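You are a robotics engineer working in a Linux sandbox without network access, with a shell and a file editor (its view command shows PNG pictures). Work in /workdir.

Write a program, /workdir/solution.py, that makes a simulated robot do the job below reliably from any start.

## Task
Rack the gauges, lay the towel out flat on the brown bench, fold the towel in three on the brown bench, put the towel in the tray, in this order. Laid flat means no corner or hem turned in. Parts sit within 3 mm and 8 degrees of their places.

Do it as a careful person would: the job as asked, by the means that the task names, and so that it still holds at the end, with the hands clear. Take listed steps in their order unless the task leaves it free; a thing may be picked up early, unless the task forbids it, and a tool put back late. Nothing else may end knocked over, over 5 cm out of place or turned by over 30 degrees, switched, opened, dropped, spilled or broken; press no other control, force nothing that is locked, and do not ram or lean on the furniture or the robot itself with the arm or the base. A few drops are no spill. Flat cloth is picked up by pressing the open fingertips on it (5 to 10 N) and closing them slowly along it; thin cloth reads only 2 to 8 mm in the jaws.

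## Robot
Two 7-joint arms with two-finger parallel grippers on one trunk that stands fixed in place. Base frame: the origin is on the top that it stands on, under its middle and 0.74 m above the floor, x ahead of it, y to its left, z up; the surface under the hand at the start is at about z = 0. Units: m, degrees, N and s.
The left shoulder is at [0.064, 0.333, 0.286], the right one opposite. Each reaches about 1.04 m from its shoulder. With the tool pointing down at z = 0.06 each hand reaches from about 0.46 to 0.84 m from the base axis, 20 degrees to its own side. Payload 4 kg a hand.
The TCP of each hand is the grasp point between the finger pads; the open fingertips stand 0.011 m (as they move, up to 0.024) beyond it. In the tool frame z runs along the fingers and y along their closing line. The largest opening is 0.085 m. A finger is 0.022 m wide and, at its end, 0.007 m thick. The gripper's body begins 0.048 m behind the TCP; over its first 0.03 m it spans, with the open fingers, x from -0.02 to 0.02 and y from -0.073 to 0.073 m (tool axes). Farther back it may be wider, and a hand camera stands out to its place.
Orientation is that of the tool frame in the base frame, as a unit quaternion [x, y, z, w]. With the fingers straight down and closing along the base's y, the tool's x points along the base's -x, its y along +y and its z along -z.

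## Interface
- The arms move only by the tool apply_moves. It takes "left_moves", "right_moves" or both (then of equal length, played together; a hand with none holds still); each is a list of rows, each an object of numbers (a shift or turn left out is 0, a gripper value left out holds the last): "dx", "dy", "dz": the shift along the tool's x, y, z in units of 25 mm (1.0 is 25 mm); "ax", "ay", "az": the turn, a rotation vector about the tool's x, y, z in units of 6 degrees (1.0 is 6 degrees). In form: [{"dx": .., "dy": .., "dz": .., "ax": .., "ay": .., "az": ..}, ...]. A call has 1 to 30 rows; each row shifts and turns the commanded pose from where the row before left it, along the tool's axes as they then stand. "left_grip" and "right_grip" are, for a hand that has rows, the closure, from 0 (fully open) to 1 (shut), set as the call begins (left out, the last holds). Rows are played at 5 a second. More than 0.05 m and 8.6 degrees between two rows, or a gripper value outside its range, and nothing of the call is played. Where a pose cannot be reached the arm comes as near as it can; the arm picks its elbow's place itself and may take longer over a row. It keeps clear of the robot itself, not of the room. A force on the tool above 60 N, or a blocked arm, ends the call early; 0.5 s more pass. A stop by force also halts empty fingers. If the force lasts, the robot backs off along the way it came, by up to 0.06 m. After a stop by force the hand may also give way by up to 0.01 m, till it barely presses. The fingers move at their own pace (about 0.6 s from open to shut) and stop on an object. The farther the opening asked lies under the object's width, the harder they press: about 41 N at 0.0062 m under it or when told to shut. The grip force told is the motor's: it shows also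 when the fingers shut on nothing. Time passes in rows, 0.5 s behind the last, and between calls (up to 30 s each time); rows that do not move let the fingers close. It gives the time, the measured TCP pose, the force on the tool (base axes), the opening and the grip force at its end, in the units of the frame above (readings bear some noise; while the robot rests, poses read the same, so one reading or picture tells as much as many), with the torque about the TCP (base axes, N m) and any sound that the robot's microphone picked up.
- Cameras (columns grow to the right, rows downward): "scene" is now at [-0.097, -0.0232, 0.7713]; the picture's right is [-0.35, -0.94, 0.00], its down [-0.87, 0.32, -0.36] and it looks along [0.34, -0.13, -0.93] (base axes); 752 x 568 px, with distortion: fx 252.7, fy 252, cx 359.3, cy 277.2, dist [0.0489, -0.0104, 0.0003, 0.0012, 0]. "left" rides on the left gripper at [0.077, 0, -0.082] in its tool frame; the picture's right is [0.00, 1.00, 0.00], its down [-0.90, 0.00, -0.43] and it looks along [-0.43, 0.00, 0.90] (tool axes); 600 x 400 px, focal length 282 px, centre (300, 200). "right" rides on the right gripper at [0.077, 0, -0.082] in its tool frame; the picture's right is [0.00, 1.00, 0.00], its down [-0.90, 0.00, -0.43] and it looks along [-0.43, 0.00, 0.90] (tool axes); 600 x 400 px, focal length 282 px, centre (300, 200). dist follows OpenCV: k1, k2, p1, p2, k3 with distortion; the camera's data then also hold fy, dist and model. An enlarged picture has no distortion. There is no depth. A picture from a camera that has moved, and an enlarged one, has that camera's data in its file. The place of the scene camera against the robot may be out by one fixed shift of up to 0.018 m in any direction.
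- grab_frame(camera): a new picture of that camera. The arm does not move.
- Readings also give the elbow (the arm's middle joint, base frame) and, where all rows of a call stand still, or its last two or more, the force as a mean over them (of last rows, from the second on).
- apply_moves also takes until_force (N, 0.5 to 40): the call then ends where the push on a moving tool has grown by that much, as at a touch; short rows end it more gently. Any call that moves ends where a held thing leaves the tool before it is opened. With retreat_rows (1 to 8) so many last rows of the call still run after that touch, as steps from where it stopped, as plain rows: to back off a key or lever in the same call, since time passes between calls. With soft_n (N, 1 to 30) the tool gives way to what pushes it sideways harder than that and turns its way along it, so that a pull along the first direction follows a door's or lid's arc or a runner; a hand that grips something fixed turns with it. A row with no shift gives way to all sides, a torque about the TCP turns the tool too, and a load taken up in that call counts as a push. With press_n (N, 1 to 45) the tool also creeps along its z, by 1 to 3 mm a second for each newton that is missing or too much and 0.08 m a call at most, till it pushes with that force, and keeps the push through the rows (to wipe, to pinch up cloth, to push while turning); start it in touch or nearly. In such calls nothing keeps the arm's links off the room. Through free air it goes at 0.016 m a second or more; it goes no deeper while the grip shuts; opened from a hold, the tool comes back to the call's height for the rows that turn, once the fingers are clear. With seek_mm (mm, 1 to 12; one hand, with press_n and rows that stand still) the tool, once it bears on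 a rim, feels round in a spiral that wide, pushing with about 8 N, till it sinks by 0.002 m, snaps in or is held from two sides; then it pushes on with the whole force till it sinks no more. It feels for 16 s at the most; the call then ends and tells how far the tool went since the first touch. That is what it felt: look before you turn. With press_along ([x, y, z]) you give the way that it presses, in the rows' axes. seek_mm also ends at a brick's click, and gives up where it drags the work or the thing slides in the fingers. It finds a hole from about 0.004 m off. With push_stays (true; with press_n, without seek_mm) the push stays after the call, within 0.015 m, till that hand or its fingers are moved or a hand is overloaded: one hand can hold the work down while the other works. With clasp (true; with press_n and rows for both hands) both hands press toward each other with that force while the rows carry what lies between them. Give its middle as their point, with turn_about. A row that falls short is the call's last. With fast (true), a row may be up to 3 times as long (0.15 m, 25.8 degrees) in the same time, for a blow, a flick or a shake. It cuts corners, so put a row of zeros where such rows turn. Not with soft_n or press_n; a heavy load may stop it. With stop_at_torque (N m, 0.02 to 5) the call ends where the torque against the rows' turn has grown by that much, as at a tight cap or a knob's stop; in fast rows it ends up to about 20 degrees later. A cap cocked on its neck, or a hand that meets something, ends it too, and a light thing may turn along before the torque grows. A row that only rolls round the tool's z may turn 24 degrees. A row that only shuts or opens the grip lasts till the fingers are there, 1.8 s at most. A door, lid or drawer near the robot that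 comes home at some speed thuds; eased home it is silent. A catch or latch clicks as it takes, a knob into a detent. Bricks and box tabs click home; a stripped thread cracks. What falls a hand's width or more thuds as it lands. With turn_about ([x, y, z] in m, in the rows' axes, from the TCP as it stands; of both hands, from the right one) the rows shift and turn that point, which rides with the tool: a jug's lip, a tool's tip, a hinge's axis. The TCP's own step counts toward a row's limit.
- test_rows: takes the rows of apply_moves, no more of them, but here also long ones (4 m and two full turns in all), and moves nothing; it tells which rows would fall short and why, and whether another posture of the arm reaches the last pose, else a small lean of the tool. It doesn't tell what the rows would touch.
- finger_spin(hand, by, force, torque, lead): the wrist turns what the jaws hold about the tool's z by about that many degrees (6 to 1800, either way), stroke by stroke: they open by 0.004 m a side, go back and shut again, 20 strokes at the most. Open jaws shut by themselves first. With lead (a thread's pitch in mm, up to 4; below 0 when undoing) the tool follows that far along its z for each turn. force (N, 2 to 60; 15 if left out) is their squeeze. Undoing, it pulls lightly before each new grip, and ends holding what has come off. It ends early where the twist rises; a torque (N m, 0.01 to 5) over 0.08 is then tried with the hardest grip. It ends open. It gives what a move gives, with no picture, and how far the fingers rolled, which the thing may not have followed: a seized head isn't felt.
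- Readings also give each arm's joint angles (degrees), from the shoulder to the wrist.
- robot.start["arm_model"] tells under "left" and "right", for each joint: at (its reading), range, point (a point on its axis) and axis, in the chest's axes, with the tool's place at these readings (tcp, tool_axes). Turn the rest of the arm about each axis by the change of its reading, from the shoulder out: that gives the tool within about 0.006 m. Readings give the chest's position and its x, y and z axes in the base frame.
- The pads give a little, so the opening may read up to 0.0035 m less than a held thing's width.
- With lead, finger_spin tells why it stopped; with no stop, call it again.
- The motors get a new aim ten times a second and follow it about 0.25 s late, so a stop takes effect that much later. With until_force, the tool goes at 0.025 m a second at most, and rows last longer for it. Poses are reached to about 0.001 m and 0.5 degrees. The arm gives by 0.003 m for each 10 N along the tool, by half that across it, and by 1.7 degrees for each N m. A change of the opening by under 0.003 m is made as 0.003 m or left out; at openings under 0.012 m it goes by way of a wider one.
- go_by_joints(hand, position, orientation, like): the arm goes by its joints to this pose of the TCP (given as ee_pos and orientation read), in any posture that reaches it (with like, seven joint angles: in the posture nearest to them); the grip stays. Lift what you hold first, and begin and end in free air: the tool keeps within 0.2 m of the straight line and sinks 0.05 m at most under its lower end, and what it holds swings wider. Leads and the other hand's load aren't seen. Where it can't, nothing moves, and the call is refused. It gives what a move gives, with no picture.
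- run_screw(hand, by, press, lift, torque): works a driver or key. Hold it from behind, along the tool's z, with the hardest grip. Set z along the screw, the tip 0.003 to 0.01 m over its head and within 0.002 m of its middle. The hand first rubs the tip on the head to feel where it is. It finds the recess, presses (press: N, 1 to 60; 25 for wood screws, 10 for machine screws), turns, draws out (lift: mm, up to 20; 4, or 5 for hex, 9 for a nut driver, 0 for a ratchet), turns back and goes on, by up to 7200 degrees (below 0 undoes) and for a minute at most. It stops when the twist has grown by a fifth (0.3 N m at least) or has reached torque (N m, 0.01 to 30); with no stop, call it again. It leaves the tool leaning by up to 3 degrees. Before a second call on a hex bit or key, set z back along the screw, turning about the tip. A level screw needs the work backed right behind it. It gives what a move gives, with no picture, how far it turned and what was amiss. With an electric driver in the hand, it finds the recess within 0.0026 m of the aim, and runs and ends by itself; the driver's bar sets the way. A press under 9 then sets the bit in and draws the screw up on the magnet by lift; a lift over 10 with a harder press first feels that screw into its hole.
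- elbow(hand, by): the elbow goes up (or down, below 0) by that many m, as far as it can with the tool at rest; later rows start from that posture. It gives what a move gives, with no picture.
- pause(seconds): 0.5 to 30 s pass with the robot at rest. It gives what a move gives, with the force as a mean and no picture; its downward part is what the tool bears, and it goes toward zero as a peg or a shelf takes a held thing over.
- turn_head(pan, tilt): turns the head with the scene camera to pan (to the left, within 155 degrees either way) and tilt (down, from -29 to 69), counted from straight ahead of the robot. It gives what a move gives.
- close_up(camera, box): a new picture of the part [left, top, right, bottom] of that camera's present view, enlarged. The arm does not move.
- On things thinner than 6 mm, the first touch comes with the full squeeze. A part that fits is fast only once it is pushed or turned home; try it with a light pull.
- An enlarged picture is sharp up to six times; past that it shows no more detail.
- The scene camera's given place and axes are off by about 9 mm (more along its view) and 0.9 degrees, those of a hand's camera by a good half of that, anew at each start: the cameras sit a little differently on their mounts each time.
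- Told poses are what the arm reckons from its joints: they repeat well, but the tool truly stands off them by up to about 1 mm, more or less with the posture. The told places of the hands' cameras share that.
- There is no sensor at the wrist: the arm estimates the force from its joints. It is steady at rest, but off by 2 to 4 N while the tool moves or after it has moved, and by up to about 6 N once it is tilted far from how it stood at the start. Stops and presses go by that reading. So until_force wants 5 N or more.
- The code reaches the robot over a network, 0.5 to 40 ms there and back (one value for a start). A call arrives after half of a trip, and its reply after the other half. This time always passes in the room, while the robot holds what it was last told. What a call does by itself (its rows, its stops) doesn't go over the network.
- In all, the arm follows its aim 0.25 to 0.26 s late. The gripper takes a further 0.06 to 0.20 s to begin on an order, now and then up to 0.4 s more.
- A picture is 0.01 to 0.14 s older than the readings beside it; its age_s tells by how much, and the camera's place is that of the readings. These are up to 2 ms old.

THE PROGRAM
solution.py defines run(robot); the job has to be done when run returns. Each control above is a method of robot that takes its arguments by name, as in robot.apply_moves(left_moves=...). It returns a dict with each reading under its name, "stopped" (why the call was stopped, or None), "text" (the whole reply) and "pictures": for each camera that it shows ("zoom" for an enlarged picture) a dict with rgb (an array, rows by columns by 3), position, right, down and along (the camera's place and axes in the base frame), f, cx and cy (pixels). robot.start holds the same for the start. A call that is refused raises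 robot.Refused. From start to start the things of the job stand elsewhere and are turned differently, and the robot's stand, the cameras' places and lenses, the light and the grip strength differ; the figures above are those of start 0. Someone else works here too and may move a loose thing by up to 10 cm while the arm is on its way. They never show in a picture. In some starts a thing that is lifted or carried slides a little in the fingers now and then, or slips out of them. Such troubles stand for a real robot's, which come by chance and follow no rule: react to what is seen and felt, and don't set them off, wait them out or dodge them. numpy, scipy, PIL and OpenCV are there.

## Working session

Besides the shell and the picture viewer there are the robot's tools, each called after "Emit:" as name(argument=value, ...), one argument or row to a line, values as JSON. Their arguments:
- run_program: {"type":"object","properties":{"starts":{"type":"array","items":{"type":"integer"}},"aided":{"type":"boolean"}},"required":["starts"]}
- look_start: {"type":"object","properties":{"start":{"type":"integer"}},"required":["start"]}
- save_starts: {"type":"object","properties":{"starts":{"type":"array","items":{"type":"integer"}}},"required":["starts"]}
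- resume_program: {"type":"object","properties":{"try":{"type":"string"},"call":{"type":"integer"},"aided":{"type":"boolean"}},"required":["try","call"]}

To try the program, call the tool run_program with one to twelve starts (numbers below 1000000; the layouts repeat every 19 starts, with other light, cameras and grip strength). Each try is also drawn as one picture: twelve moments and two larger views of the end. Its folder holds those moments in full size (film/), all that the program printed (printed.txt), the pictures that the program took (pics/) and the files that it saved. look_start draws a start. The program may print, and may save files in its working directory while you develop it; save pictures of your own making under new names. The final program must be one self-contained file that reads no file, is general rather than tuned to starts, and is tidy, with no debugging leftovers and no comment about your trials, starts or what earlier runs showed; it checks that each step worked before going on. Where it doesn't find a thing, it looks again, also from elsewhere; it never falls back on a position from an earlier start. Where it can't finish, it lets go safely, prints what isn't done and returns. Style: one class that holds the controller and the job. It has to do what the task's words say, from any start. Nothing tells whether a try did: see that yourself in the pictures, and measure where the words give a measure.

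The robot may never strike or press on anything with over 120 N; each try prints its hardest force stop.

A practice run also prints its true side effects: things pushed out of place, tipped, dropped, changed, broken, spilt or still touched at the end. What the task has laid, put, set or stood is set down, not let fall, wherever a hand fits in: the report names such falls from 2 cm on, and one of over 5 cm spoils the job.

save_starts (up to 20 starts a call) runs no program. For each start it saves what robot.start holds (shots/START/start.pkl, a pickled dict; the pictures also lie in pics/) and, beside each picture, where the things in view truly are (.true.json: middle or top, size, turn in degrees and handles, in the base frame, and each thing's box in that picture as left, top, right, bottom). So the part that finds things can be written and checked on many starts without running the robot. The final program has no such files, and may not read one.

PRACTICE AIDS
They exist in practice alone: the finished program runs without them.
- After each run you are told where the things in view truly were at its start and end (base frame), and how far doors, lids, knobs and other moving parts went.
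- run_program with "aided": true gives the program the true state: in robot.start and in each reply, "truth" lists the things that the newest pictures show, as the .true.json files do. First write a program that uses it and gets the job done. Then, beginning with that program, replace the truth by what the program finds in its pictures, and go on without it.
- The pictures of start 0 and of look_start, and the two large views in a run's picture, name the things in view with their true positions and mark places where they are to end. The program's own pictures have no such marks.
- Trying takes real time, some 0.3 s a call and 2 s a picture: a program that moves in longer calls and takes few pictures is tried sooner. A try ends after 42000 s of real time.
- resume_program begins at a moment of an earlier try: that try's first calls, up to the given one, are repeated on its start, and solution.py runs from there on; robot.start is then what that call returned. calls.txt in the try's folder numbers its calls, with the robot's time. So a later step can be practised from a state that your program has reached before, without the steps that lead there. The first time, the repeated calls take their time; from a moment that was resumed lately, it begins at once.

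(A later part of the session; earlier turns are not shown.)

```bash
cd /workdir && ls && cat build.sh && cat make.py && wc -l src/* && cat wrapper.py && cat dev.py
```

```text
__pycache__
build.sh
dev.py
ed.py
final.py
job.py
lg.sh
lib.py
make.py
mont.py
pics
runs
shots
solution.py
src
src_010
src_011
src_012
src_014
start0
t_b2.py
t_b3.py
t_b4.py
t_b5.py
t_bench.py
t_bias.py
t_bias2.py
t_chk.py
t_chk2.py
t_chk3.py
t_col.py
t_corner.py
t_crop.py
t_dry.py
t_find.py
t_fing.py
t_floor.py
t_floor2.py
t_floor3.py
t_floor4.py
t_fold.py
t_gap.py
t_gp.py
t_held.py
t_held2.py
t_home.py
t_home2.py
t_home3.py
t_hs.py
t_ind.py
t_lay.py
t_lie.py
t_mock.py
t_pad.py
t_pick.py
t_pick2.py
t_pin.py
t_plan.py
t_plan2.py
t_rack.py
t_room.py
t_route.py
t_seat.py
t_seq.py
t_stow.py
t_stow2.py
t_str.py
t_str2.py
t_top.py
t_view.py
t_wb.py
tw.sh
v
wrapper.py
#!/bin/bash
cd /workdir; cat src/*.py > job.py; python3 -c "import job"
"""job.py -> final.py: drops the development notes and checks the result for leftovers."""
import ast,re
src=open('job.py').read(); lines=src.split('\n'); drop=set()
for n in ast.walk(ast.parse(src)):
    if isinstance(n,ast.Expr) and isinstance(n.value,ast.Call) and getattr(n.value.func,'attr','')=='note' or isinstance(n,ast.FunctionDef) and n.name=='note':
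        drop|=set(range(n.lineno,n.end_lineno+1))
s='\n'.join(l for i,l in enumerate(lines,1) if i not in drop)
s=re.sub(r'\n{3,}(?=    )','\n\n',s); s=re.sub(r'(?<=[^\n])\n(?=    # ----)','\n\n',s); s=re.sub(r'\n+def run\(robot\)','\n\n\ndef run(robot)',s); s=s.rstrip()+'\n'
open('final.py','w').write(s); t=ast.parse(s)
names={n.id for n in ast.walk(t) if isinstance(n,ast.Name) and isinstance(n.ctx,ast.Load)}
attrs={n.attr for n in ast.walk(t) if isinstance(n,ast.Attribute) and isinstance(n.ctx,ast.Load)}
for n in t.body:
    if isinstance(n,ast.Assign):
        for x in ast.walk(n.targets[0]):
            if isinstance(x,ast.Name) and x.id not in names: print('unused constant',x.id)
    if isinstance(n,(ast.Import,ast.ImportFrom)):
        for a in n.names:
            if (a.asname or a.name) not in names: print('unused import',a.name)
for f in ast.walk(t):
    if isinstance(f,ast.FunctionDef):
        if f.name not in attrs|names and f.name!='__init__': print('unused function',f.name)
        used={n.id for n in ast.walk(f) if isinstance(n,ast.Name) and isinstance(n.ctx,ast.Load)}
        for x in {n.id for n in ast.walk(f) if isinstance(n,ast.Name) and isinstance(n.ctx,ast.Store)}|{a.arg for a in f.args.args}:
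            if x not in used and x!='_': print('unused',f.name,x)
    if isinstance(f,ast.Attribute) and isinstance(f.ctx,ast.Store) and f.attr not in attrs: print('unused attribute',f.attr)
    if isinstance(f,ast.Call) and getattr(f.func,'id','')=='Record':
        for k in f.keywords:
            if k.arg and k.arg not in attrs: print('unused field',k.arg)
L=s.split('\n'); print(len(L),'lines; over 120/125/130:',[sum(len(l)>w for l in L) for w in (120,125,130)])
    87 src/00_head.py
   146 src/10_geometry.py
   146 src/20_motion.py
   184 src/30_camera.py
   305 src/40_find.py
   340 src/50_gauges.py
   139 src/60_towel_sight.py
   220 src/70_towel_plan.py
   474 src/80_towel.py
     3 src/99_tail.py
  2044 total
import sys; sys.path.insert(0,'/workdir')
from dev import *
def run(robot):
    j=Dev(robot); j.run(); j.log('done')
import sys,os,time,pickle,copy
sys.path.insert(0,'/workdir')
from job import *
import job
np.set_printoptions(precision=4,suppress=True,linewidth=200)
class Dev(Job):
    verbose=False
    def __init__(s,robot):
        s.T0=time.time(); s.k=0; s.ncall=0
        super().__init__(robot)
    def log(s,*a):
        print('[%.0fs w%.0f c%d v%d]'%(s.state['time_s'],time.time()-s.T0,s.ncall,s.k),*a,flush=True,file=open('log.txt','a') if s.save else sys.stdout)
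    def note(s,*a):
        s.log(*a)
        t=s.thing('towel') if a[0] in('towel',) else None
        if t: s.log('   TRUE',t.get('lies_open'),t.get('top_z'),t.get('own_corners'))
    def call(s,control,**k):
        try: r=super().call(control,**k)
        except s.robot.Refused as e:
            g=(np.array(k['position']),Rotation.from_quat(k['orientation']).as_matrix()) if 'position' in k else None
            s.log('!! refused',control,str(e)[:40],g and (k['hand'],g[0],round(s.clearance(k['hand'],*g),3),round(s.clearance(k['hand'],*s.aim[k['hand']]),3),sys._getframe(3).f_code.co_name,sys._getframe(4).f_code.co_name)); raise
        s.ncall+=1
        if s.room is not None:
            for h in HANDS:
                o=s.outside(s.room,np.array(s.state[h+'_elbow']))+0.055
                if o>0.0 and control=='apply_moves': s.log('!! elbow near wall',h,round(o,3),s.state[h+'_elbow'])
        if control=='go_by_joints' and r['stopped']: s.log('!! joints',r['stopped'])
        for h in HANDS:
            if h+'_moves' in k:
                e=np.linalg.norm(s.placed(h,s.posture(h,*s.pose(h)))[2]-s.state[h+'_elbow'])
                if e>0.1: s.log('elbow off',h,round(e,3),s.state[h+'_joint angles'])
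        if control=='apply_moves':
            txt=[l for l in r['text'].split('\n') if 'reach' in l or 'sound' in l or 'heard' in l]
            if txt or (r['stopped'] and 'as was asked' not in r['stopped']): s.log('!!',r['stopped'],txt)
        return r
    def develop(s,camera,raw):
        v=super().develop(camera,raw)
        s.k+=1
        if s.save:
            st={k:x for k,x in s.state.items() if k!='pictures'}
            r=dict(raw); r['rgb']=cv2.imencode('.png',raw['rgb'])[1]
            pickle.dump(dict(camera=camera,raw=r,state=st,who=sys._getframe(2).f_code.co_name+'/'+sys._getframe(3).f_code.co_name,
                mem=s.memory()),open('v%03d.pkl'%s.k,'wb'))
        return v
    save=True
    def memory(s): return {k:x for k,x in s.__dict__.items() if k not in('robot','state','random','T0','k')}
    def thing(s,name):
        for t in s.state.get('truth') or []:
            if t['name'].startswith(name): return t
class Fake:
    Refused=KeyError
    def __init__(s,start): s.start=start
def offline(f,cls=None):
    d=pickle.load(open(f,'rb')); d['raw']['rgb']=cv2.imdecode(d['raw']['rgb'],1)
    st=pickle.load(open('/workdir/shots/0/start.pkl','rb'))
    j=(cls or Dev)(Fake(st)); j.save=False; j.__dict__.update(d['mem']); j.state=d['state']; j.save=False
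    j.__dict__.pop('racked',0); j.layings=dict(j.layings); j.free_air=[p[:2] for p in j.__dict__.get('visited',j.free_air)]; j.focal={h:281.5 for h in HANDS}; j.__dict__.setdefault('misses',[]); j.refusals=list(j.refusals); j.askew=set(j.askew); j.room=j.room or j.bench; j.last_holds=j.__dict__.get('last_holds')
    if ('/011_' in f or '/010_' in f) and j.bench and int(f.split('start')[1].split('/')[0])%19 not in (10,16): j.free_air.append(np.array([0.75,0.])); j.set_bench(j.bench)
    if '/007_' in f: j.mount={h:m+[0,-0.0005,0,-0.0128,0,0] for h,m in j.mount.items()}
    return j,d
def loadview(j,f):
    d=pickle.load(open(f,'rb')); d['raw']['rgb']=cv2.imdecode(d['raw']['rgb'],1)
    j.state=d['state']; return j.develop(d['camera'],d['raw'])
```

```bash
cd /workdir && cat src/00_head.py src/10_geometry.py src/20_motion.py
```

```text
"""Rack the plug gauges, lay the towel flat, fold it in three and put it in the tray.

Lengths are in metres and angles in radians, in the base frame unless a name says otherwise.
A pose is a pair (position, rotation matrix) of a hand's TCP.
"""
from itertools import chain, combinations, permutations, product
from types import SimpleNamespace as Record

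import cv2
import numpy as np
from scipy import ndimage
from scipy.spatial.transform import Rotation, Slerp

HANDS = ("left", "right")
OTHER = {"left": "right", "right": "left"}
DEG = np.pi / 180
UP = np.array([0.0, 0.0, 1.0])
HEADINGS = np.arange(0, 360, 7.5) * DEG

# The robot.
OPENING = 0.085
TIP = 0.024                 # the shut fingertips stand this far beyond the TCP
CAMERA_PLACE = np.array([0.077, 0.0, -0.0817])
CAMERA_AXES = np.array([[0.0, 1.0, 0.0], [-0.9028, 0.0, -0.4301], [-0.4301, 0.0, 0.9028]])
MOUNT_SPREAD = np.array([0.004, 0.004, 0.007, 0.006, 0.006, 0.006])
TRAVEL_HEIGHT, FLOOR = 0.14, -0.74
# The edges of an open finger pad that its camera sees: two ends (tool axes, y from the pad's face), and a weight.
PAD_EDGES = (((-0.0111, 0, -0.023), (-0.0115, 0, 0.004), 14), ((-0.0077, 0, 0.0102), (0.0053, 0, 0.0104), 10),
             ((0.0103, 0.001, 0.0084), (0.0103, 0.006, 0.0084), 8), ((0.0107, 0.002, -0.0271), (0.0107, 0.006, -0.0271), 6),
             ((0.0107, 0.0014, -0.0246), (0.0103, 0.0014, 0.0064), 12),
             ((0.0107, 0.0066, -0.0246), (0.0103, 0.0066, 0.0064), 12))

# The things.
GAUGES = {"red": 0.016, "green": 0.020, "blue": 0.024, "white": 0.028, "orange": 0.032, "black": 0.039}
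GAUGE_HEIGHT, PLUG_HEIGHT, HANDLE_RADIUS = 0.06, 0.0195, 0.007
RACK_SIZE, RACK_HEIGHT = np.array([0.294, 0.075]), 0.02
HOLES = {"red": -0.1183, "green": -0.0753, "blue": -0.0313, "white": 0.0137, "orange": 0.0607, "black": 0.1117}
HOLE_LINE, HOLE_RIM, HOLE_FLOOR = 0.0025, 0.0008, 0.006
TRAY_SIZE, TRAY_HEIGHT, RIM_GRIP = np.array([0.35, 0.22]), 0.035, 0.03
TOWEL_SIZE = np.array([0.44, 0.28])
SPANS = (TOWEL_SIZE[1], TOWEL_SIZE[0], np.hypot(*TOWEL_SIZE))
STRIPES = np.array([0.077, 0.097])      # how far from the two short hems the first white stripes begin

# Handling cloth.
PINCH, INSET = 0.044, 0.020     # the opening before a pinch, and how far inside the hems it is made
WIDE_PINCH, BITE = 0.062, 0.025  # the same for the three layers of the folded towel
FOLDS = (2 / 3, 1.045)          # how far each end is carried, as a share of the length that the towel then has
RUN_UPS = {0.08: 0, 0.035: 2}   # how far a hanging towel's end may be dragged as it is laid, and the cost of that
LEANS = np.array([(tilt, side) for tilt in (0, -15, 15, -30, 30, -45, 45) for side in (0, -17, 17, -34, 34)]) * DEG

# Ranges of hue (degrees), saturation and brightness (the bench's is 1) of the things' colours.
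COLOURS = {"red": (-20, 12, 0.40, 2, 0.3, 9), "green": (85, 170, 0.20, 2, 0.3, 9), "blue": (195, 245, 0.25, 2, 0.2, 9),
           "white": (-99, 399, -1, 0.22, 1.1, 9), "orange": (14, 34, 0.55, 2, 0.7, 9), "black": (-99, 399, -1, 0.2, -1, 1.0),
           "steel": (-99, 399, -1, 0.18, 0.6, 9), "brown": (10, 31, 0.14, 0.62, 0.1, 1.7), "wood": (32, 48, 0.24, 0.57, 1.1, 9),
           "yellow": (38, 62, 0.50, 2, 0.1, 9), "pale": (36, 70, 0.17, 2, 0.1, 9)}

# The grid of the top views of the bench: its first cell, its shape and its cell size.
MAP = Record(origin=np.array([-0.55, -1.05]), shape=(800, 1050), cell=0.002)


class Job:
    """The controller of the two arms and the job that it does with them."""

    def __init__(self, robot):
        self.robot = robot
        self.state = dict(robot.start)
        self.random = np.random.default_rng(0)
        self.shoulder, self.aim, self.mount, self.focal = {}, {}, {}, {}
        for hand in HANDS:
            model = robot.start["arm_model"][hand]
            points = np.array(model["point"]) + self.state["chest position"]
            self.shoulder[hand] = np.r_[points[0, :2], points[1, 2]]
            self.upper_arm = np.linalg.norm(points[3] - points[1])
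            self.forearm = np.linalg.norm(points[5] - points[3])
            self.hand_length = np.linalg.norm(np.subtract(model["tcp"], model["point"][5]))
            self.aim[hand] = self.pose(hand)
        self.bench = self.room = self.rack = self.tray = None
        self.heap = np.zeros((0, 2))
        self.gauges = {}
        self.tries = dict.fromkeys(GAUGES, 0)
        self.held = None
        self.misses, self.refusals, self.askew = [], [], set()
        self.homes, self.layings, self.tray_home = [], {}, None
        self.last_holds, self.in_vain = np.full((1, 2), np.inf), []
        self.rest_swing = dict.fromkeys(HANDS, 0.0)
        self.free_air = [pose[0][:2] for hand in HANDS for pose in (self.aim[hand], self.rest_pose(hand))]

    # ------------------------------------------------------------------ geometry

    @staticmethod
    def unit(angle):
        return np.stack([np.cos(angle), np.sin(angle)], -1)

    @staticmethod
    def bearing(vector):
        return np.arctan2(vector[..., 1], vector[..., 0])

    @staticmethod
    def wrap(angle):
        return (angle + np.pi) % (2 * np.pi) - np.pi

    @staticmethod
    def at(xy, z):
        xy = np.asarray(xy, float)[..., :2]
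        shape = np.broadcast_shapes(xy.shape[:-1], np.shape(z))
        return np.concatenate([np.broadcast_to(xy, shape + (2,)), np.broadcast_to(z, shape)[..., None]], -1)

    @staticmethod
    def turn(axis, angle):
        """Rotation matrices about the x (0), y (1) or z (2) axis."""
        i, j = (axis + 1) % 3, (axis + 2) % 3
        matrix = np.zeros(np.shape(angle) + (3, 3))
        matrix[..., axis, axis] = 1
        matrix[..., i, i] = matrix[..., j, j] = np.cos(angle)
        matrix[..., j, i] = np.sin(angle)
        matrix[..., i, j] = -np.sin(angle)
        return matrix

    def attitude(self, heading, tilt=0.0):
        """Fingers down with the camera toward heading, then swung toward heading about the closing line."""
        return self.turn(2, heading) @ self.turn(1, -np.asarray(tilt)) @ np.diag([1.0, -1.0, -1.0])

    def corners(self, box):
        """The corners, anticlockwise, of a box given by its centre, angle and size."""
        signs = np.array([[1, -1], [1, 1], [-1, 1], [-1, -1]])
        return box.centre + (signs * box.size / 2) @ self.turn(2, box.angle)[:2, :2].T

    def outside(self, box, points):
        """How far points lie outside a box, seen from above; negative inside it."""
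        local = np.abs((points[..., :2] - box.centre) @ self.turn(2, box.angle)[:2, :2]) - box.size / 2
        return np.linalg.norm(np.maximum(local, 0), axis=-1) + np.minimum(local.max(-1), 0)

    @staticmethod
    def box_around(points):
        centre, size, angle = cv2.minAreaRect(np.float32(points))
        if size[0] < size[1]:
            size, angle = size[::-1], angle + 90
        return Record(centre=np.array(centre), size=np.array(size), angle=angle * DEG)

    # ------------------------------------------------------------------ model of the arms

    def posture(self, hand, position, rotation):
        """The elbow-up joint angles (swing, shoulder, elbow, forearm roll, wrist, tool roll) for poses."""
        wrist = position - self.hand_length * rotation[..., 2] - self.shoulder[hand]
        a, b = self.upper_arm, self.forearm
        elbow = np.arccos(np.clip(((wrist ** 2).sum(-1) - a * a - b * b) / (2 * a * b), -1, 1))
        lift = (np.arctan2(np.hypot(wrist[..., 0], wrist[..., 1]), wrist[..., 2])
                - np.arctan2(b * np.sin(elbow), a + b * np.cos(elbow)))
        swing = self.bearing(wrist)
        frame = self.turn(2, swing) @ self.turn(1, lift + elbow)
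        rest = np.swapaxes(frame, -1, -2) @ rotation * [-1, -1, 1]
        roll = self.bearing(rest[..., 2])
        bend = np.arccos(np.clip(rest[..., 2, 2], -1, 1))
        spin = np.arctan2(rest[..., 2, 1], -rest[..., 2, 0])
        return np.stack([swing, lift, elbow, roll, bend, spin], -1)

    def placed(self, hand, joints):
        """The pose and the elbow's place for such joint angles."""
        swing, lift, elbow, roll, bend, spin = np.moveaxis(joints, -1, 0)
        upper = self.turn(2, swing) @ self.turn(1, lift)
        fore = upper @ self.turn(1, elbow)
        rotation = fore @ self.turn(2, roll) @ self.turn(1, bend) @ self.turn(2, spin) * [-1, -1, 1]
        joint = self.shoulder[hand] + self.upper_arm * upper[..., 2]
        return joint + self.forearm * fore[..., 2] + self.hand_length * rotation[..., 2], rotation, joint

    def slack(self, hand, position, rotation):
        """The angle left to the nearest joint limit or singular posture; negative out of reach."""
        swing, lift, elbow, roll, bend, spin = np.moveaxis(self.posture(hand, position, rotation), -1, 0) / DEG
        return DEG * np.min([150 - np.abs(swing), lift, 115 - lift, elbow - 14, 142 - elbow, 100 - np.abs(roll),
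                             bend - 10, 113 - bend, 168 - np.abs(spin)], 0)

    def balls(self, hand, position, rotation, opening=0.05):
        """Balls (x, y, z, radius) that cover the moving arm, and those that cover its hand."""
        elbow = self.placed(hand, self.posture(hand, position, rotation))[2][..., None, :]
        wrist = (position - self.hand_length * rotation[..., 2])[..., None, :]
        share = np.linspace(0, 1, 7)[1:, None]
        arm = np.concatenate([self.shoulder[hand] + (elbow - self.shoulder[hand]) * share,
                              elbow + (wrist - elbow) * share], -2)
        half = opening / 2
        local = [[0, 0, z, 0.048] for z in (-0.25, -0.19, -0.135, -0.095)] + [[-0.04, 0, -0.09, 0.025]]
        for side in (-1, 1):
            local += [[0, side * (half + 0.002), 0.012, 0.011], [0, side * (half + 0.004), -0.006, 0.013],
                      [0, side * (half + 0.009), -0.028, 0.017], [0, side * (half / 2 + 0.03), -0.055, 0.022],
                      [0.082, side * 0.025, -0.095, 0.026]]
        local = np.array(local)
        centres = position[..., None, :] + local[:, :3] @ np.swapaxes(rotation, -1, -2)
        return (np.concatenate([arm, np.full(arm.shape[:-1] + (1,), 0.052)], -1),
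                np.concatenate([centres, np.broadcast_to(local[:, 3:], centres.shape[:-1] + (1,))], -1))

    def fixed_balls(self):
        """Balls that cover the trunk, the head's mast and the columns under the shoulders."""
        balls = [[0, 0, 0.02, 0.068], [0, 0, 0.07, 0.06], [0.05, 0, 0.11, 0.035]]
        balls += [[-0.09 * share, 0, 0.13 + 0.65 * share, 0.045] for share in np.linspace(0, 1, 12)]
        balls += [[*self.shoulder[hand][:2], z, 0.052] for hand in HANDS for z in (0.02, 0.07, 0.12, 0.17, 0.22)]
        return np.array(balls + [[*self.shoulder[hand], 0.065] for hand in HANDS])

    def feet(self):
        return self.fixed_balls()[self.fixed_balls()[:, 2] < 0.03]

    @staticmethod
    def gap(first, second):
        a, b = first[..., :3], second[..., :3]
        squares = (a * a).sum(-1)[..., :, None] + (b * b).sum(-1)[..., None, :] - 2 * a @ np.swapaxes(b, -1, -2)
        return (np.sqrt(np.abs(squares)) - first[..., :, None, 3] - second[..., None, :, 3]).min((-1, -2))

    def clearance(self, hand, position, rotation, opening=0.05, other=None):
        """The gap between an arm and the rest of the robot, with the other hand at other or where it is."""
        arm, tool = self.balls(hand, position, rotation, opening)
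        rest = np.concatenate(self.balls(OTHER[hand], *(other or self.aim[OTHER[hand]])), -2)
        moving = np.concatenate([arm[..., 2:, :], tool], -2)
        return np.min([self.gap(moving, self.fixed_balls()), self.gap(moving, rest),
                       self.gap(tool, arm[..., :4, :])], 0)

    def overhang(self, hand, position, rotation):
        """How far an arm stands out beyond the space that is known to be free of walls."""
        balls = np.concatenate(self.balls(hand, position, rotation), -2)
        return (self.outside(self.room, balls) + balls[..., 3]).max(-1)

    def strain(self, hand, position, rotation, opening, obstacles, other=None):
        """The cost of poses: it grows near joint limits, the robot, things and the bench's edge, and is over 50 in them."""
        tool = self.balls(hand, position, rotation, opening)[1]
        large = tool[..., tool.reshape(-1, *tool.shape[-2:])[0, :, 3] > 0.015, :]
        spots = tool[..., :3].reshape(-1, 3)
        apart = np.maximum(spots.min(0) - obstacles[:, :3], obstacles[:, :3] - spots.max(0)).max(1)
        obstacles = obstacles[apart <= max(0.08, apart.min())]
        margins = np.array([self.slack(hand, position, rotation) / (8 * DEG),
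                            self.clearance(hand, position, rotation, opening, other) / 0.018 - 0.6,
                            self.gap(tool, obstacles) / 0.012, (large[..., 2] - large[..., 3]).min(-1) / 0.008])
        refused = sum((np.linalg.norm((position - place)[..., :2], axis=-1) < 0.04) & ((rotation * axes).sum((-1, -2)) > 2.75)
                      for who, place, axes in self.refusals if who == hand)
        return ((np.maximum(0, 1 - margins) ** 2).sum(0) + 50 * (margins.min(0) < 0) + 3 * refused
                + 400 * np.maximum(0, self.overhang(hand, position, rotation)))

    # ------------------------------------------------------------------ moving

    def call(self, control, **arguments):
        reply = getattr(self.robot, control)(**arguments)
        self.state.update(reply)
        return reply

    def pose(self, hand):
        return np.array(self.state[hand + "_ee_pos"]), Rotation.from_quat(self.state[hand + "_orientation"]).as_matrix()

    def force(self, hand):
        return np.array(self.state[hand + "_contact_force"])

    def width(self, hand):
        return self.state[hand + "_width"]

    def rows(self, hand, path):
        rows, (position, rotation) = [], self.aim[hand]
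        for next_position, next_rotation in path:
            shift = rotation.T @ (next_position - position) / 0.025
            turn = Rotation.from_matrix(rotation.T @ next_rotation).as_rotvec(degrees=True) / 6
            rows.append(dict(zip(("dx", "dy", "dz", "ax", "ay", "az"), map(float, (*shift, *turn)))))
            position, rotation = next_position, next_rotation
        return rows

    def resample(self, paths, step, angle):
        """Equally long paths from the present aims through the same poses, in rows of at most step and angle."""
        paths = {hand: [self.aim[hand], *path] for hand, path in paths.items()}
        places = {hand: np.array([pose[0] for pose in path]) for hand, path in paths.items()}
        turns = {hand: Rotation.from_matrix([pose[1] for pose in path]) for hand, path in paths.items()}
        legs = {hand: (turns[hand][:-1].inv() * turns[hand][1:]).as_rotvec() for hand in paths}
        need = np.max([np.maximum(np.linalg.norm(np.diff(places[hand], axis=0), axis=1) / step,
                                  np.linalg.norm(legs[hand], axis=1) / angle) for hand in paths], 0)
        marks = np.r_[0, np.cumsum(need + 1e-6)]
        index = np.interp(np.linspace(0, marks[-1], int(np.ceil(marks[-1])) + 1)[1:], marks, np.arange(len(marks)))
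        leg = np.minimum(index.astype(int), len(need) - 1)
        share = (index - leg)[:, None]
        return {hand: list(zip(places[hand][leg] * (1 - share) + places[hand][leg + 1] * share,
                               (turns[hand][leg] * Rotation.from_rotvec(legs[hand][leg] * share)).as_matrix()))
                for hand in paths}

    def follow(self, paths, step=0.047, opening=None, **options):
        """Move hands through lists of poses together. Tells whether they got to the end."""
        pace = 2 if options.get("fast") else 1
        paths = self.resample(paths, step * pace, 8.3 * DEG * pace)
        for first in range(0, len(next(iter(paths.values()))), 30):
            part = {hand: path[first:first + 30] for hand, path in paths.items()}
            if not self.play(part, opening, **options):
                return False
        return True

    def play(self, paths, opening=None, **options):
        """One call of apply_moves, with one row for each pose; keeps track of the commanded poses."""
        for hand, path in paths.items():
            options[hand + "_moves"] = self.rows(hand, path)
            if opening is not None:
                options[hand + "_grip"] = float(np.clip(1 - opening / OPENING, 0, 1))
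        reply = self.call("apply_moves", **options)
        done = not reply["stopped"] and "out of reach" not in reply["text"]
        for hand, path in paths.items():
            position, rotation = self.pose(hand)
            on_course = np.linalg.norm(position - path[-1][0]) < 0.012
            yielding = "press_n" in options or "soft_n" in options
            self.aim[hand] = path[-1] if done and on_course and not yielding else (position, rotation)
        return done

    def hold(self, hands, rows=1, opening=None, **options):
        return self.play({hand: [self.aim[hand]] * rows for hand in hands}, opening, **options)

    def shift(self, hands, offset, **options):
        return self.follow({hand: [(self.aim[hand][0] + offset, self.aim[hand][1])] for hand in hands}, **options)

    def rest_pose(self, hand, swing=None):
        swing = self.rest_swing[hand] if swing is None else swing
        return self.at(self.shoulder[hand][:2] + 0.35 * self.unit(swing), 0.25), self.attitude(swing)

    def route(self, hand, start, end, other=None):
        """A way by the joints between two poses in free air: its stops, and how much nearer than wanted it gets to harm."""
        first, last = self.posture(hand, *start), self.posture(hand, *end)
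        way, share = np.array([first, last]), np.linspace(0, 1, 12)[:, None]
        for stops, spread in ((0, 0.0), (1, 0.15), (1, 0.4), (1, 0.2), (2, 0.3), (2, 0.15), (2, 0.08)):
            way = np.array([np.interp(np.linspace(0, 1, stops + 2), np.linspace(0, 1, len(way)), angles) for angles in way.T]).T
            trials = np.tile(way, (120 if stops else 1, 1, 1))
            trials[1:, 1:-1] += spread * self.random.standard_normal(trials[1:, 1:-1].shape)
            legs = np.diff(trials, axis=1)
            joints = trials[:, :-1, None] + legs[:, :, None] * (share if stops else np.linspace(0, 1, 24)[:, None])
            positions, rotations, _ = self.placed(hand, joints.reshape(len(trials), -1, 6))
            margins = np.array([0.6 * (self.clearance(hand, positions, rotations, other=other) - 0.02),
                                0.01 - self.overhang(hand, positions, rotations),
                                positions[..., 2] - min(start[0][2], end[0][2], 0.2) + 0.01,
                                0.1 * self.slack(hand, positions, rotations)])
            wanted = np.minimum(0, margins[..., [0, -1]].min(-1)) - 0.002
            lack = np.maximum(0, wanted - margins.min(-1)).max(0)
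            best = (lack + 0.001 * np.linalg.norm(legs, axis=-1).sum(1)).argmin()
            way = trials[best]
            if lack[best] == 0:
                break
        return [self.placed(hand, via)[:2] for via in way[1:-1]] + [end], lack[best]

    def travel(self, goals, opening=None):
        """Take hands through free air to their goals, one after the other. Tells whether they got there."""
        goals = dict(goals)
        while goals:
            routes = {hand: self.route(hand, self.aim[hand], goal) for hand, goal in goals.items()}
            hand = max(routes, key=lambda hand: min(0.03, self.clearance(hand, *goals[hand])) - routes[hand][1])
            if routes[hand][1] > 0.015 or not all(self.jump(hand, stop) for stop in routes[hand][0]):
                return False
            if opening is not None and abs(self.width(hand) - opening) > 0.004:
                self.hold([hand], opening=opening)
            del goals[hand]
        return True

    def rise(self, hands, height=TRAVEL_HEIGHT, **options):
        """Lift hands straight up to at least this height."""
        paths = {hand: [(self.at(self.aim[hand][0], height), self.aim[hand][1])]
                 for hand in hands if self.aim[hand][0][2] < height - 0.005}
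        return not paths or self.follow(paths, **options)

    def rest(self, hands, opening=None):
        """Take hands out of the way."""
        self.rise(hands)
        return self.travel({hand: self.rest_pose(hand) for hand in hands}, opening)

    def reach(self, goals, opening=None):
        """Take hands to their goals in free air, and a hand without one out of the way. Tells whether they got there."""
        self.rise(HANDS)
        goals = {**{hand: self.rest_pose(hand) for hand in HANDS}, **goals}
        return self.travel(goals, opening) or self.rest(HANDS) and self.travel(goals, opening)

    def jump(self, hand, goal):
        """Go by the joints to a pose in free air, into the elbow-up posture."""
        if np.linalg.norm(self.aim[hand][0] - goal[0]) + np.abs(self.aim[hand][1] - goal[1]).max() < 1e-4:
            return True
        swing, lift, elbow, roll, bend, spin = self.posture(hand, *goal) / DEG
        side = 1 if hand == "left" else -1
        like = [float(angle) for angle in (-side * swing, lift, 0, elbow, side * roll, bend, side * spin)]
        try:
            self.call("go_by_joints", hand=hand, position=goal[0].tolist(), like=like,
                      orientation=Rotation.from_matrix(goal[1]).as_quat().tolist())
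        except self.robot.Refused:
            self.refusals.append((hand, *goal))
            return False
        arrived = np.linalg.norm(self.pose(hand)[0] - goal[0]) < 0.005
        self.aim[hand] = goal if arrived else self.pose(hand)
        return arrived
```

```bash
cd /workdir && cat src/30_camera.py
```

```text
    # ------------------------------------------------------------------ cameras

    def picture(self, camera, box=None):
        """A new picture with its camera's data, corrected for the mount of a hand's camera."""
        if box is None:
            raw = self.call("grab_frame", camera=camera)["pictures"][camera]
        else:
            raw = self.call("close_up", camera=camera, box=[int(edge) for edge in box])["pictures"]["zoom"]
        return self.develop(camera, raw)

    def develop(self, camera, raw):
        rgb, axes = raw["rgb"], np.array([raw["right"], raw["down"], raw["along"]])
        lens = np.array([[raw["f"], 0, raw["cx"] - 0.5], [0, raw.get("fy", raw["f"]), raw["cy"] - 0.5], [0, 0, 1]])
        if "dist" in raw:
            rgb = cv2.undistort(rgb, lens, np.array(raw["dist"], float))
        mount = self.mount.get(camera, np.zeros(6))
        position = raw["position"] + mount[:3] @ axes
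        matrix = lens @ Rotation.from_rotvec(mount[3:]).as_matrix().T @ axes
        view = Record(camera=camera, rgb=rgb, position=position, matrix=matrix, focal=raw["f"],
                      log=np.log(rgb.astype(np.float32) + 12), colours={}, blurred={})
        view.free = self.free_of_robot(view)
        view.hsv = cv2.cvtColor(cv2.GaussianBlur(rgb.astype(np.float32) / 255, (0, 0), 0.7), cv2.COLOR_RGB2HSV)
        hue, saturation, value = np.moveaxis(view.hsv, -1, 0)
        hue[hue > 300] -= 360
        brown = (np.abs(hue - 22) < 9) & (np.abs(saturation - 0.38) < 0.2) & (view.free > 0)
        value /= np.percentile(value[brown], 65) if brown.mean() > 0.03 else 0.45
        return view

    @staticmethod
    def colour(view, name):
        """How surely each pixel has this colour, from 0 to 1."""
        if name not in view.colours:
            low, high = np.float32(COLOURS[name]).reshape(3, 2).T
            inside = np.minimum(view.hsv - low, high - view.hsv) / np.float32([4, 0.1, 0.25])
            view.colours[name] = np.clip(inside + 0.5, 0, 1).prod(-1) * view.free
        return view.colours[name]

    @staticmethod
    def pixels(view, points):
        rays = ((points - view.position).reshape(-1, 3) @ view.matrix.T).reshape(np.shape(points))
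        return rays[..., :2] / np.maximum(rays[..., 2:], 1e-3)

    @staticmethod
    def ground(view, pixels, z):
        rays = np.concatenate([pixels, np.ones_like(pixels[..., :1])], -1) @ np.linalg.inv(view.matrix).T
        return view.position + rays * (z - view.position[2]) / rays[..., 2:]

    def free_of_robot(self, view):
        """The pixels that look downward and that the robot doesn't cover."""
        rows, columns = np.indices(view.rgb.shape[:2])
        rays = np.dstack([columns, rows, np.ones_like(rows)]) @ np.linalg.inv(view.matrix).T
        free = np.uint8(rays[..., 2] < -0.3 * np.linalg.norm(rays, axis=-1))
        balls = [self.fixed_balls()]
        for hand in HANDS:
            position, rotation = self.pose(hand)
            arm, tool = self.balls(hand, position, rotation, self.width(hand))
            balls.append(arm[:8])
            if hand != view.camera:
                balls += [arm[8:], tool]
                continue
            half, tip = self.width(hand) / 2, 0.013 + 0.013 * np.sqrt(max(0, 1 - (self.width(hand) / OPENING) ** 2))
            for side, (outer, front) in product((-1, 1), ((0.010, tip), (0.018, tip - 0.02), (0.05, tip - 0.045))):
                block = np.array(list(product((-0.012, 0.015), side * (half + np.array([-0.001, outer])),
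                                              (front, -0.05))))
                cv2.fillConvexPoly(free, cv2.convexHull(np.int32(self.pixels(view, position + block @ rotation.T))), 0)
        for ball in np.concatenate(balls):
            if (ball[:3] - view.position) @ view.matrix[2] > 1.5 * ball[3]:
                shell = ball[:3] + 1.08 * ball[3] * self.shell()
                cv2.fillConvexPoly(free, cv2.convexHull(np.int32(self.pixels(view, shell).clip(-3e4, 3e4))), 0)
        return free

    def shell(self):
        """Points spread evenly over a unit sphere."""
        z = np.linspace(-1, 1, 60)
        return self.at(np.sqrt(1 - z * z)[:, None] * self.unit(2.4 * np.arange(60)), z)

    def close_look(self, hand, points, margin=1.3):
        """An enlarged picture of the part of the hand's view that shows these points."""
        position, rotation = self.pose(hand)
        local = ((np.reshape(points, (-1, 3)) - position) @ rotation - CAMERA_PLACE) @ CAMERA_AXES.T
        local -= self.mount[hand][:3]
        pixels = local[:, :2] / np.maximum(local[:, 2:], 0.02) * self.focal[hand] + [300, 200]
        half = np.clip((np.ptp(pixels, axis=0) / [600, 400]).max() * margin, 0.2, 1) * np.array([300, 200])
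        centre = np.clip((pixels.min(0) + pixels.max(0)) / 2, half, [600, 400] - half)
        return self.picture(hand, None if half[0] > 270 else [*(centre - half), *(centre + half)])

    @staticmethod
    def top_view(view, image, z, grid=MAP):
        """An image of a view, redrawn on the level plane at z; rows run along x and columns along y."""
        plane = np.array([[0, grid.cell, grid.origin[0]], [grid.cell, 0, grid.origin[1]], [0, 0, z]])
        plane[:, 2] -= view.position
        return cv2.warpPerspective(image, view.matrix @ plane, grid.shape[::-1], flags=cv2.INTER_LINEAR | cv2.WARP_INVERSE_MAP)

    @staticmethod
    def grid_around(centre, reach, cell=MAP.cell):
        return Record(origin=centre[:2] - reach, shape=(int(2 * reach / cell) + 1,) * 2, cell=cell)

    @staticmethod
    def cells(mask, grid=MAP):
        return grid.origin + np.argwhere(mask) * grid.cell

    @staticmethod
    def strokes(line, count):
        """A straight line between two points, as count short strokes."""
        points = np.linspace(*np.array(line, float), count + 1)
        return np.stack([points[:-1], points[1:]], -2)

    @staticmethod
    def contrast(view, strokes, reach, masked=True):
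        """How strong an edge a view has along rows of strokes, comparing what lies reach to either side; in pixels."""
        reach = max(1.0, round(2 * reach) / 2)
        if reach not in view.blurred:
            view.blurred[reach] = cv2.GaussianBlur(view.log, (0, 0), 0.6 * reach)
        strokes = np.float32(strokes)
        middle, along = (strokes[..., 0, :] + strokes[..., 1, :]) / 2, strokes[..., 1, :] - strokes[..., 0, :]
        along *= reach / (np.hypot(along[..., :1], along[..., 1:]) + 1e-6)

        def change(step):
            first, second = (cv2.remap(view.blurred[reach], side, None, cv2.INTER_LINEAR, borderMode=cv2.BORDER_REPLICATE)
                             for side in (middle + step, middle - step))
            return np.sqrt(np.einsum("...i,...i", first - second, first - second))

        strength = np.maximum(0, change(along[..., ::-1] * np.float32([1, -1])) - 1.5 * change(along))
        strength /= strength + 0.2
        if masked:
            strength = np.where(cv2.remap(view.free, middle, None, cv2.INTER_NEAREST) > 0, strength, 0.15)
        return strength.mean(-1)

    def edge_score(self, view, strokes, reach, masked=True):
        """The same for strokes and a reach in space."""
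        distance = np.median(np.linalg.norm(strokes[::20, ::5, 0] - view.position, axis=-1))
        return self.contrast(view, self.pixels(view, strokes), reach * view.focal / distance, masked)

    def search(self, score, start, spread, coarse, count=150):
        """The parameters that score best, by a random search that narrows as the edges are taken sharper."""
        mean, spread = np.array(start, float), np.array(spread, float)
        cover = np.diag(spread ** 2)
        for index, share in enumerate(np.linspace(1, 0, 3 + len(spread)).tolist() + [0, 0]):
            trials = self.random.multivariate_normal(mean, cover, count * (1 if index else 5))
            scores = score(trials, coarse * share ** 1.5) - 0.0004 * (((trials - start) / spread) ** 2).sum(1)
            best = trials[np.argsort(-scores)[:count // 12]]
            mean, cover = best.mean(0), 1.6 * np.cov(best.T) + 2e-5 * np.diag(spread ** 2)
        return mean, scores.max()

    def fit_outline(self, views, outline, start, spread, coarse):
        """Fit an outline, a function from trial parameters to strokes in space, to the views' edges."""
        def score(trials, reach):
            strokes = outline(trials)
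            return np.mean([self.edge_score(view, strokes, reach) for view in views], 0)

        return self.search(score, start, spread, coarse, 50 * len(spread))

    def calibrate(self, hand):
        """Find how a hand's camera truly sits on its mount from where it sees the open finger pads."""
        view = self.picture(hand)
        self.focal[hand] = view.focal
        edges = []
        for side in (-1, 1):
            def point(x, y, z):
                return [x, side * (self.width(hand) / 2 + y), z]
            edges += [self.strokes([point(*a), point(*b)], count) for a, b, count in PAD_EDGES]
        edges = (np.concatenate(edges) - CAMERA_PLACE) @ CAMERA_AXES.T

        def score(trials, reach):
            local = edges - trials[:, None, None, :3]
            local -= np.cross(trials[:, None, None, 3:], local)
            return self.contrast(view, local[..., :2] / local[..., 2:] * view.focal + [299.5, 199.5], reach, False)

        self.mount[hand], _ = self.search(score, np.zeros(6), MOUNT_SPREAD, 5, 500)

    def viewpoint(self, hand, target, height):
        """A pose from which the hand's camera, about so high up, has the target well clear of the fingers."""
        offset = target[:2] - self.shoulder[hand][:2]
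        swing = self.bearing(offset)
        distance = np.linalg.norm(offset)
        radii = np.arange(0.25, 0.75, 0.02)
        tilts = np.arctan2(distance - radii, height) + 14 * DEG
        rotations = self.attitude(np.full(len(radii), swing), tilts)
        positions = self.at(self.shoulder[hand][:2] + radii[:, None] * self.unit(swing), height) - rotations @ CAMERA_PLACE
        cost = (np.abs(radii - distance) + 5 * np.maximum(0, 7 * DEG - self.slack(hand, positions, rotations))
                + 20 * np.maximum(0, 0.03 - self.clearance(hand, positions, rotations, OPENING))
                + 20 * np.maximum(0, self.overhang(hand, positions, rotations)))
        return positions[cost.argmin()], rotations[cost.argmin()]
```

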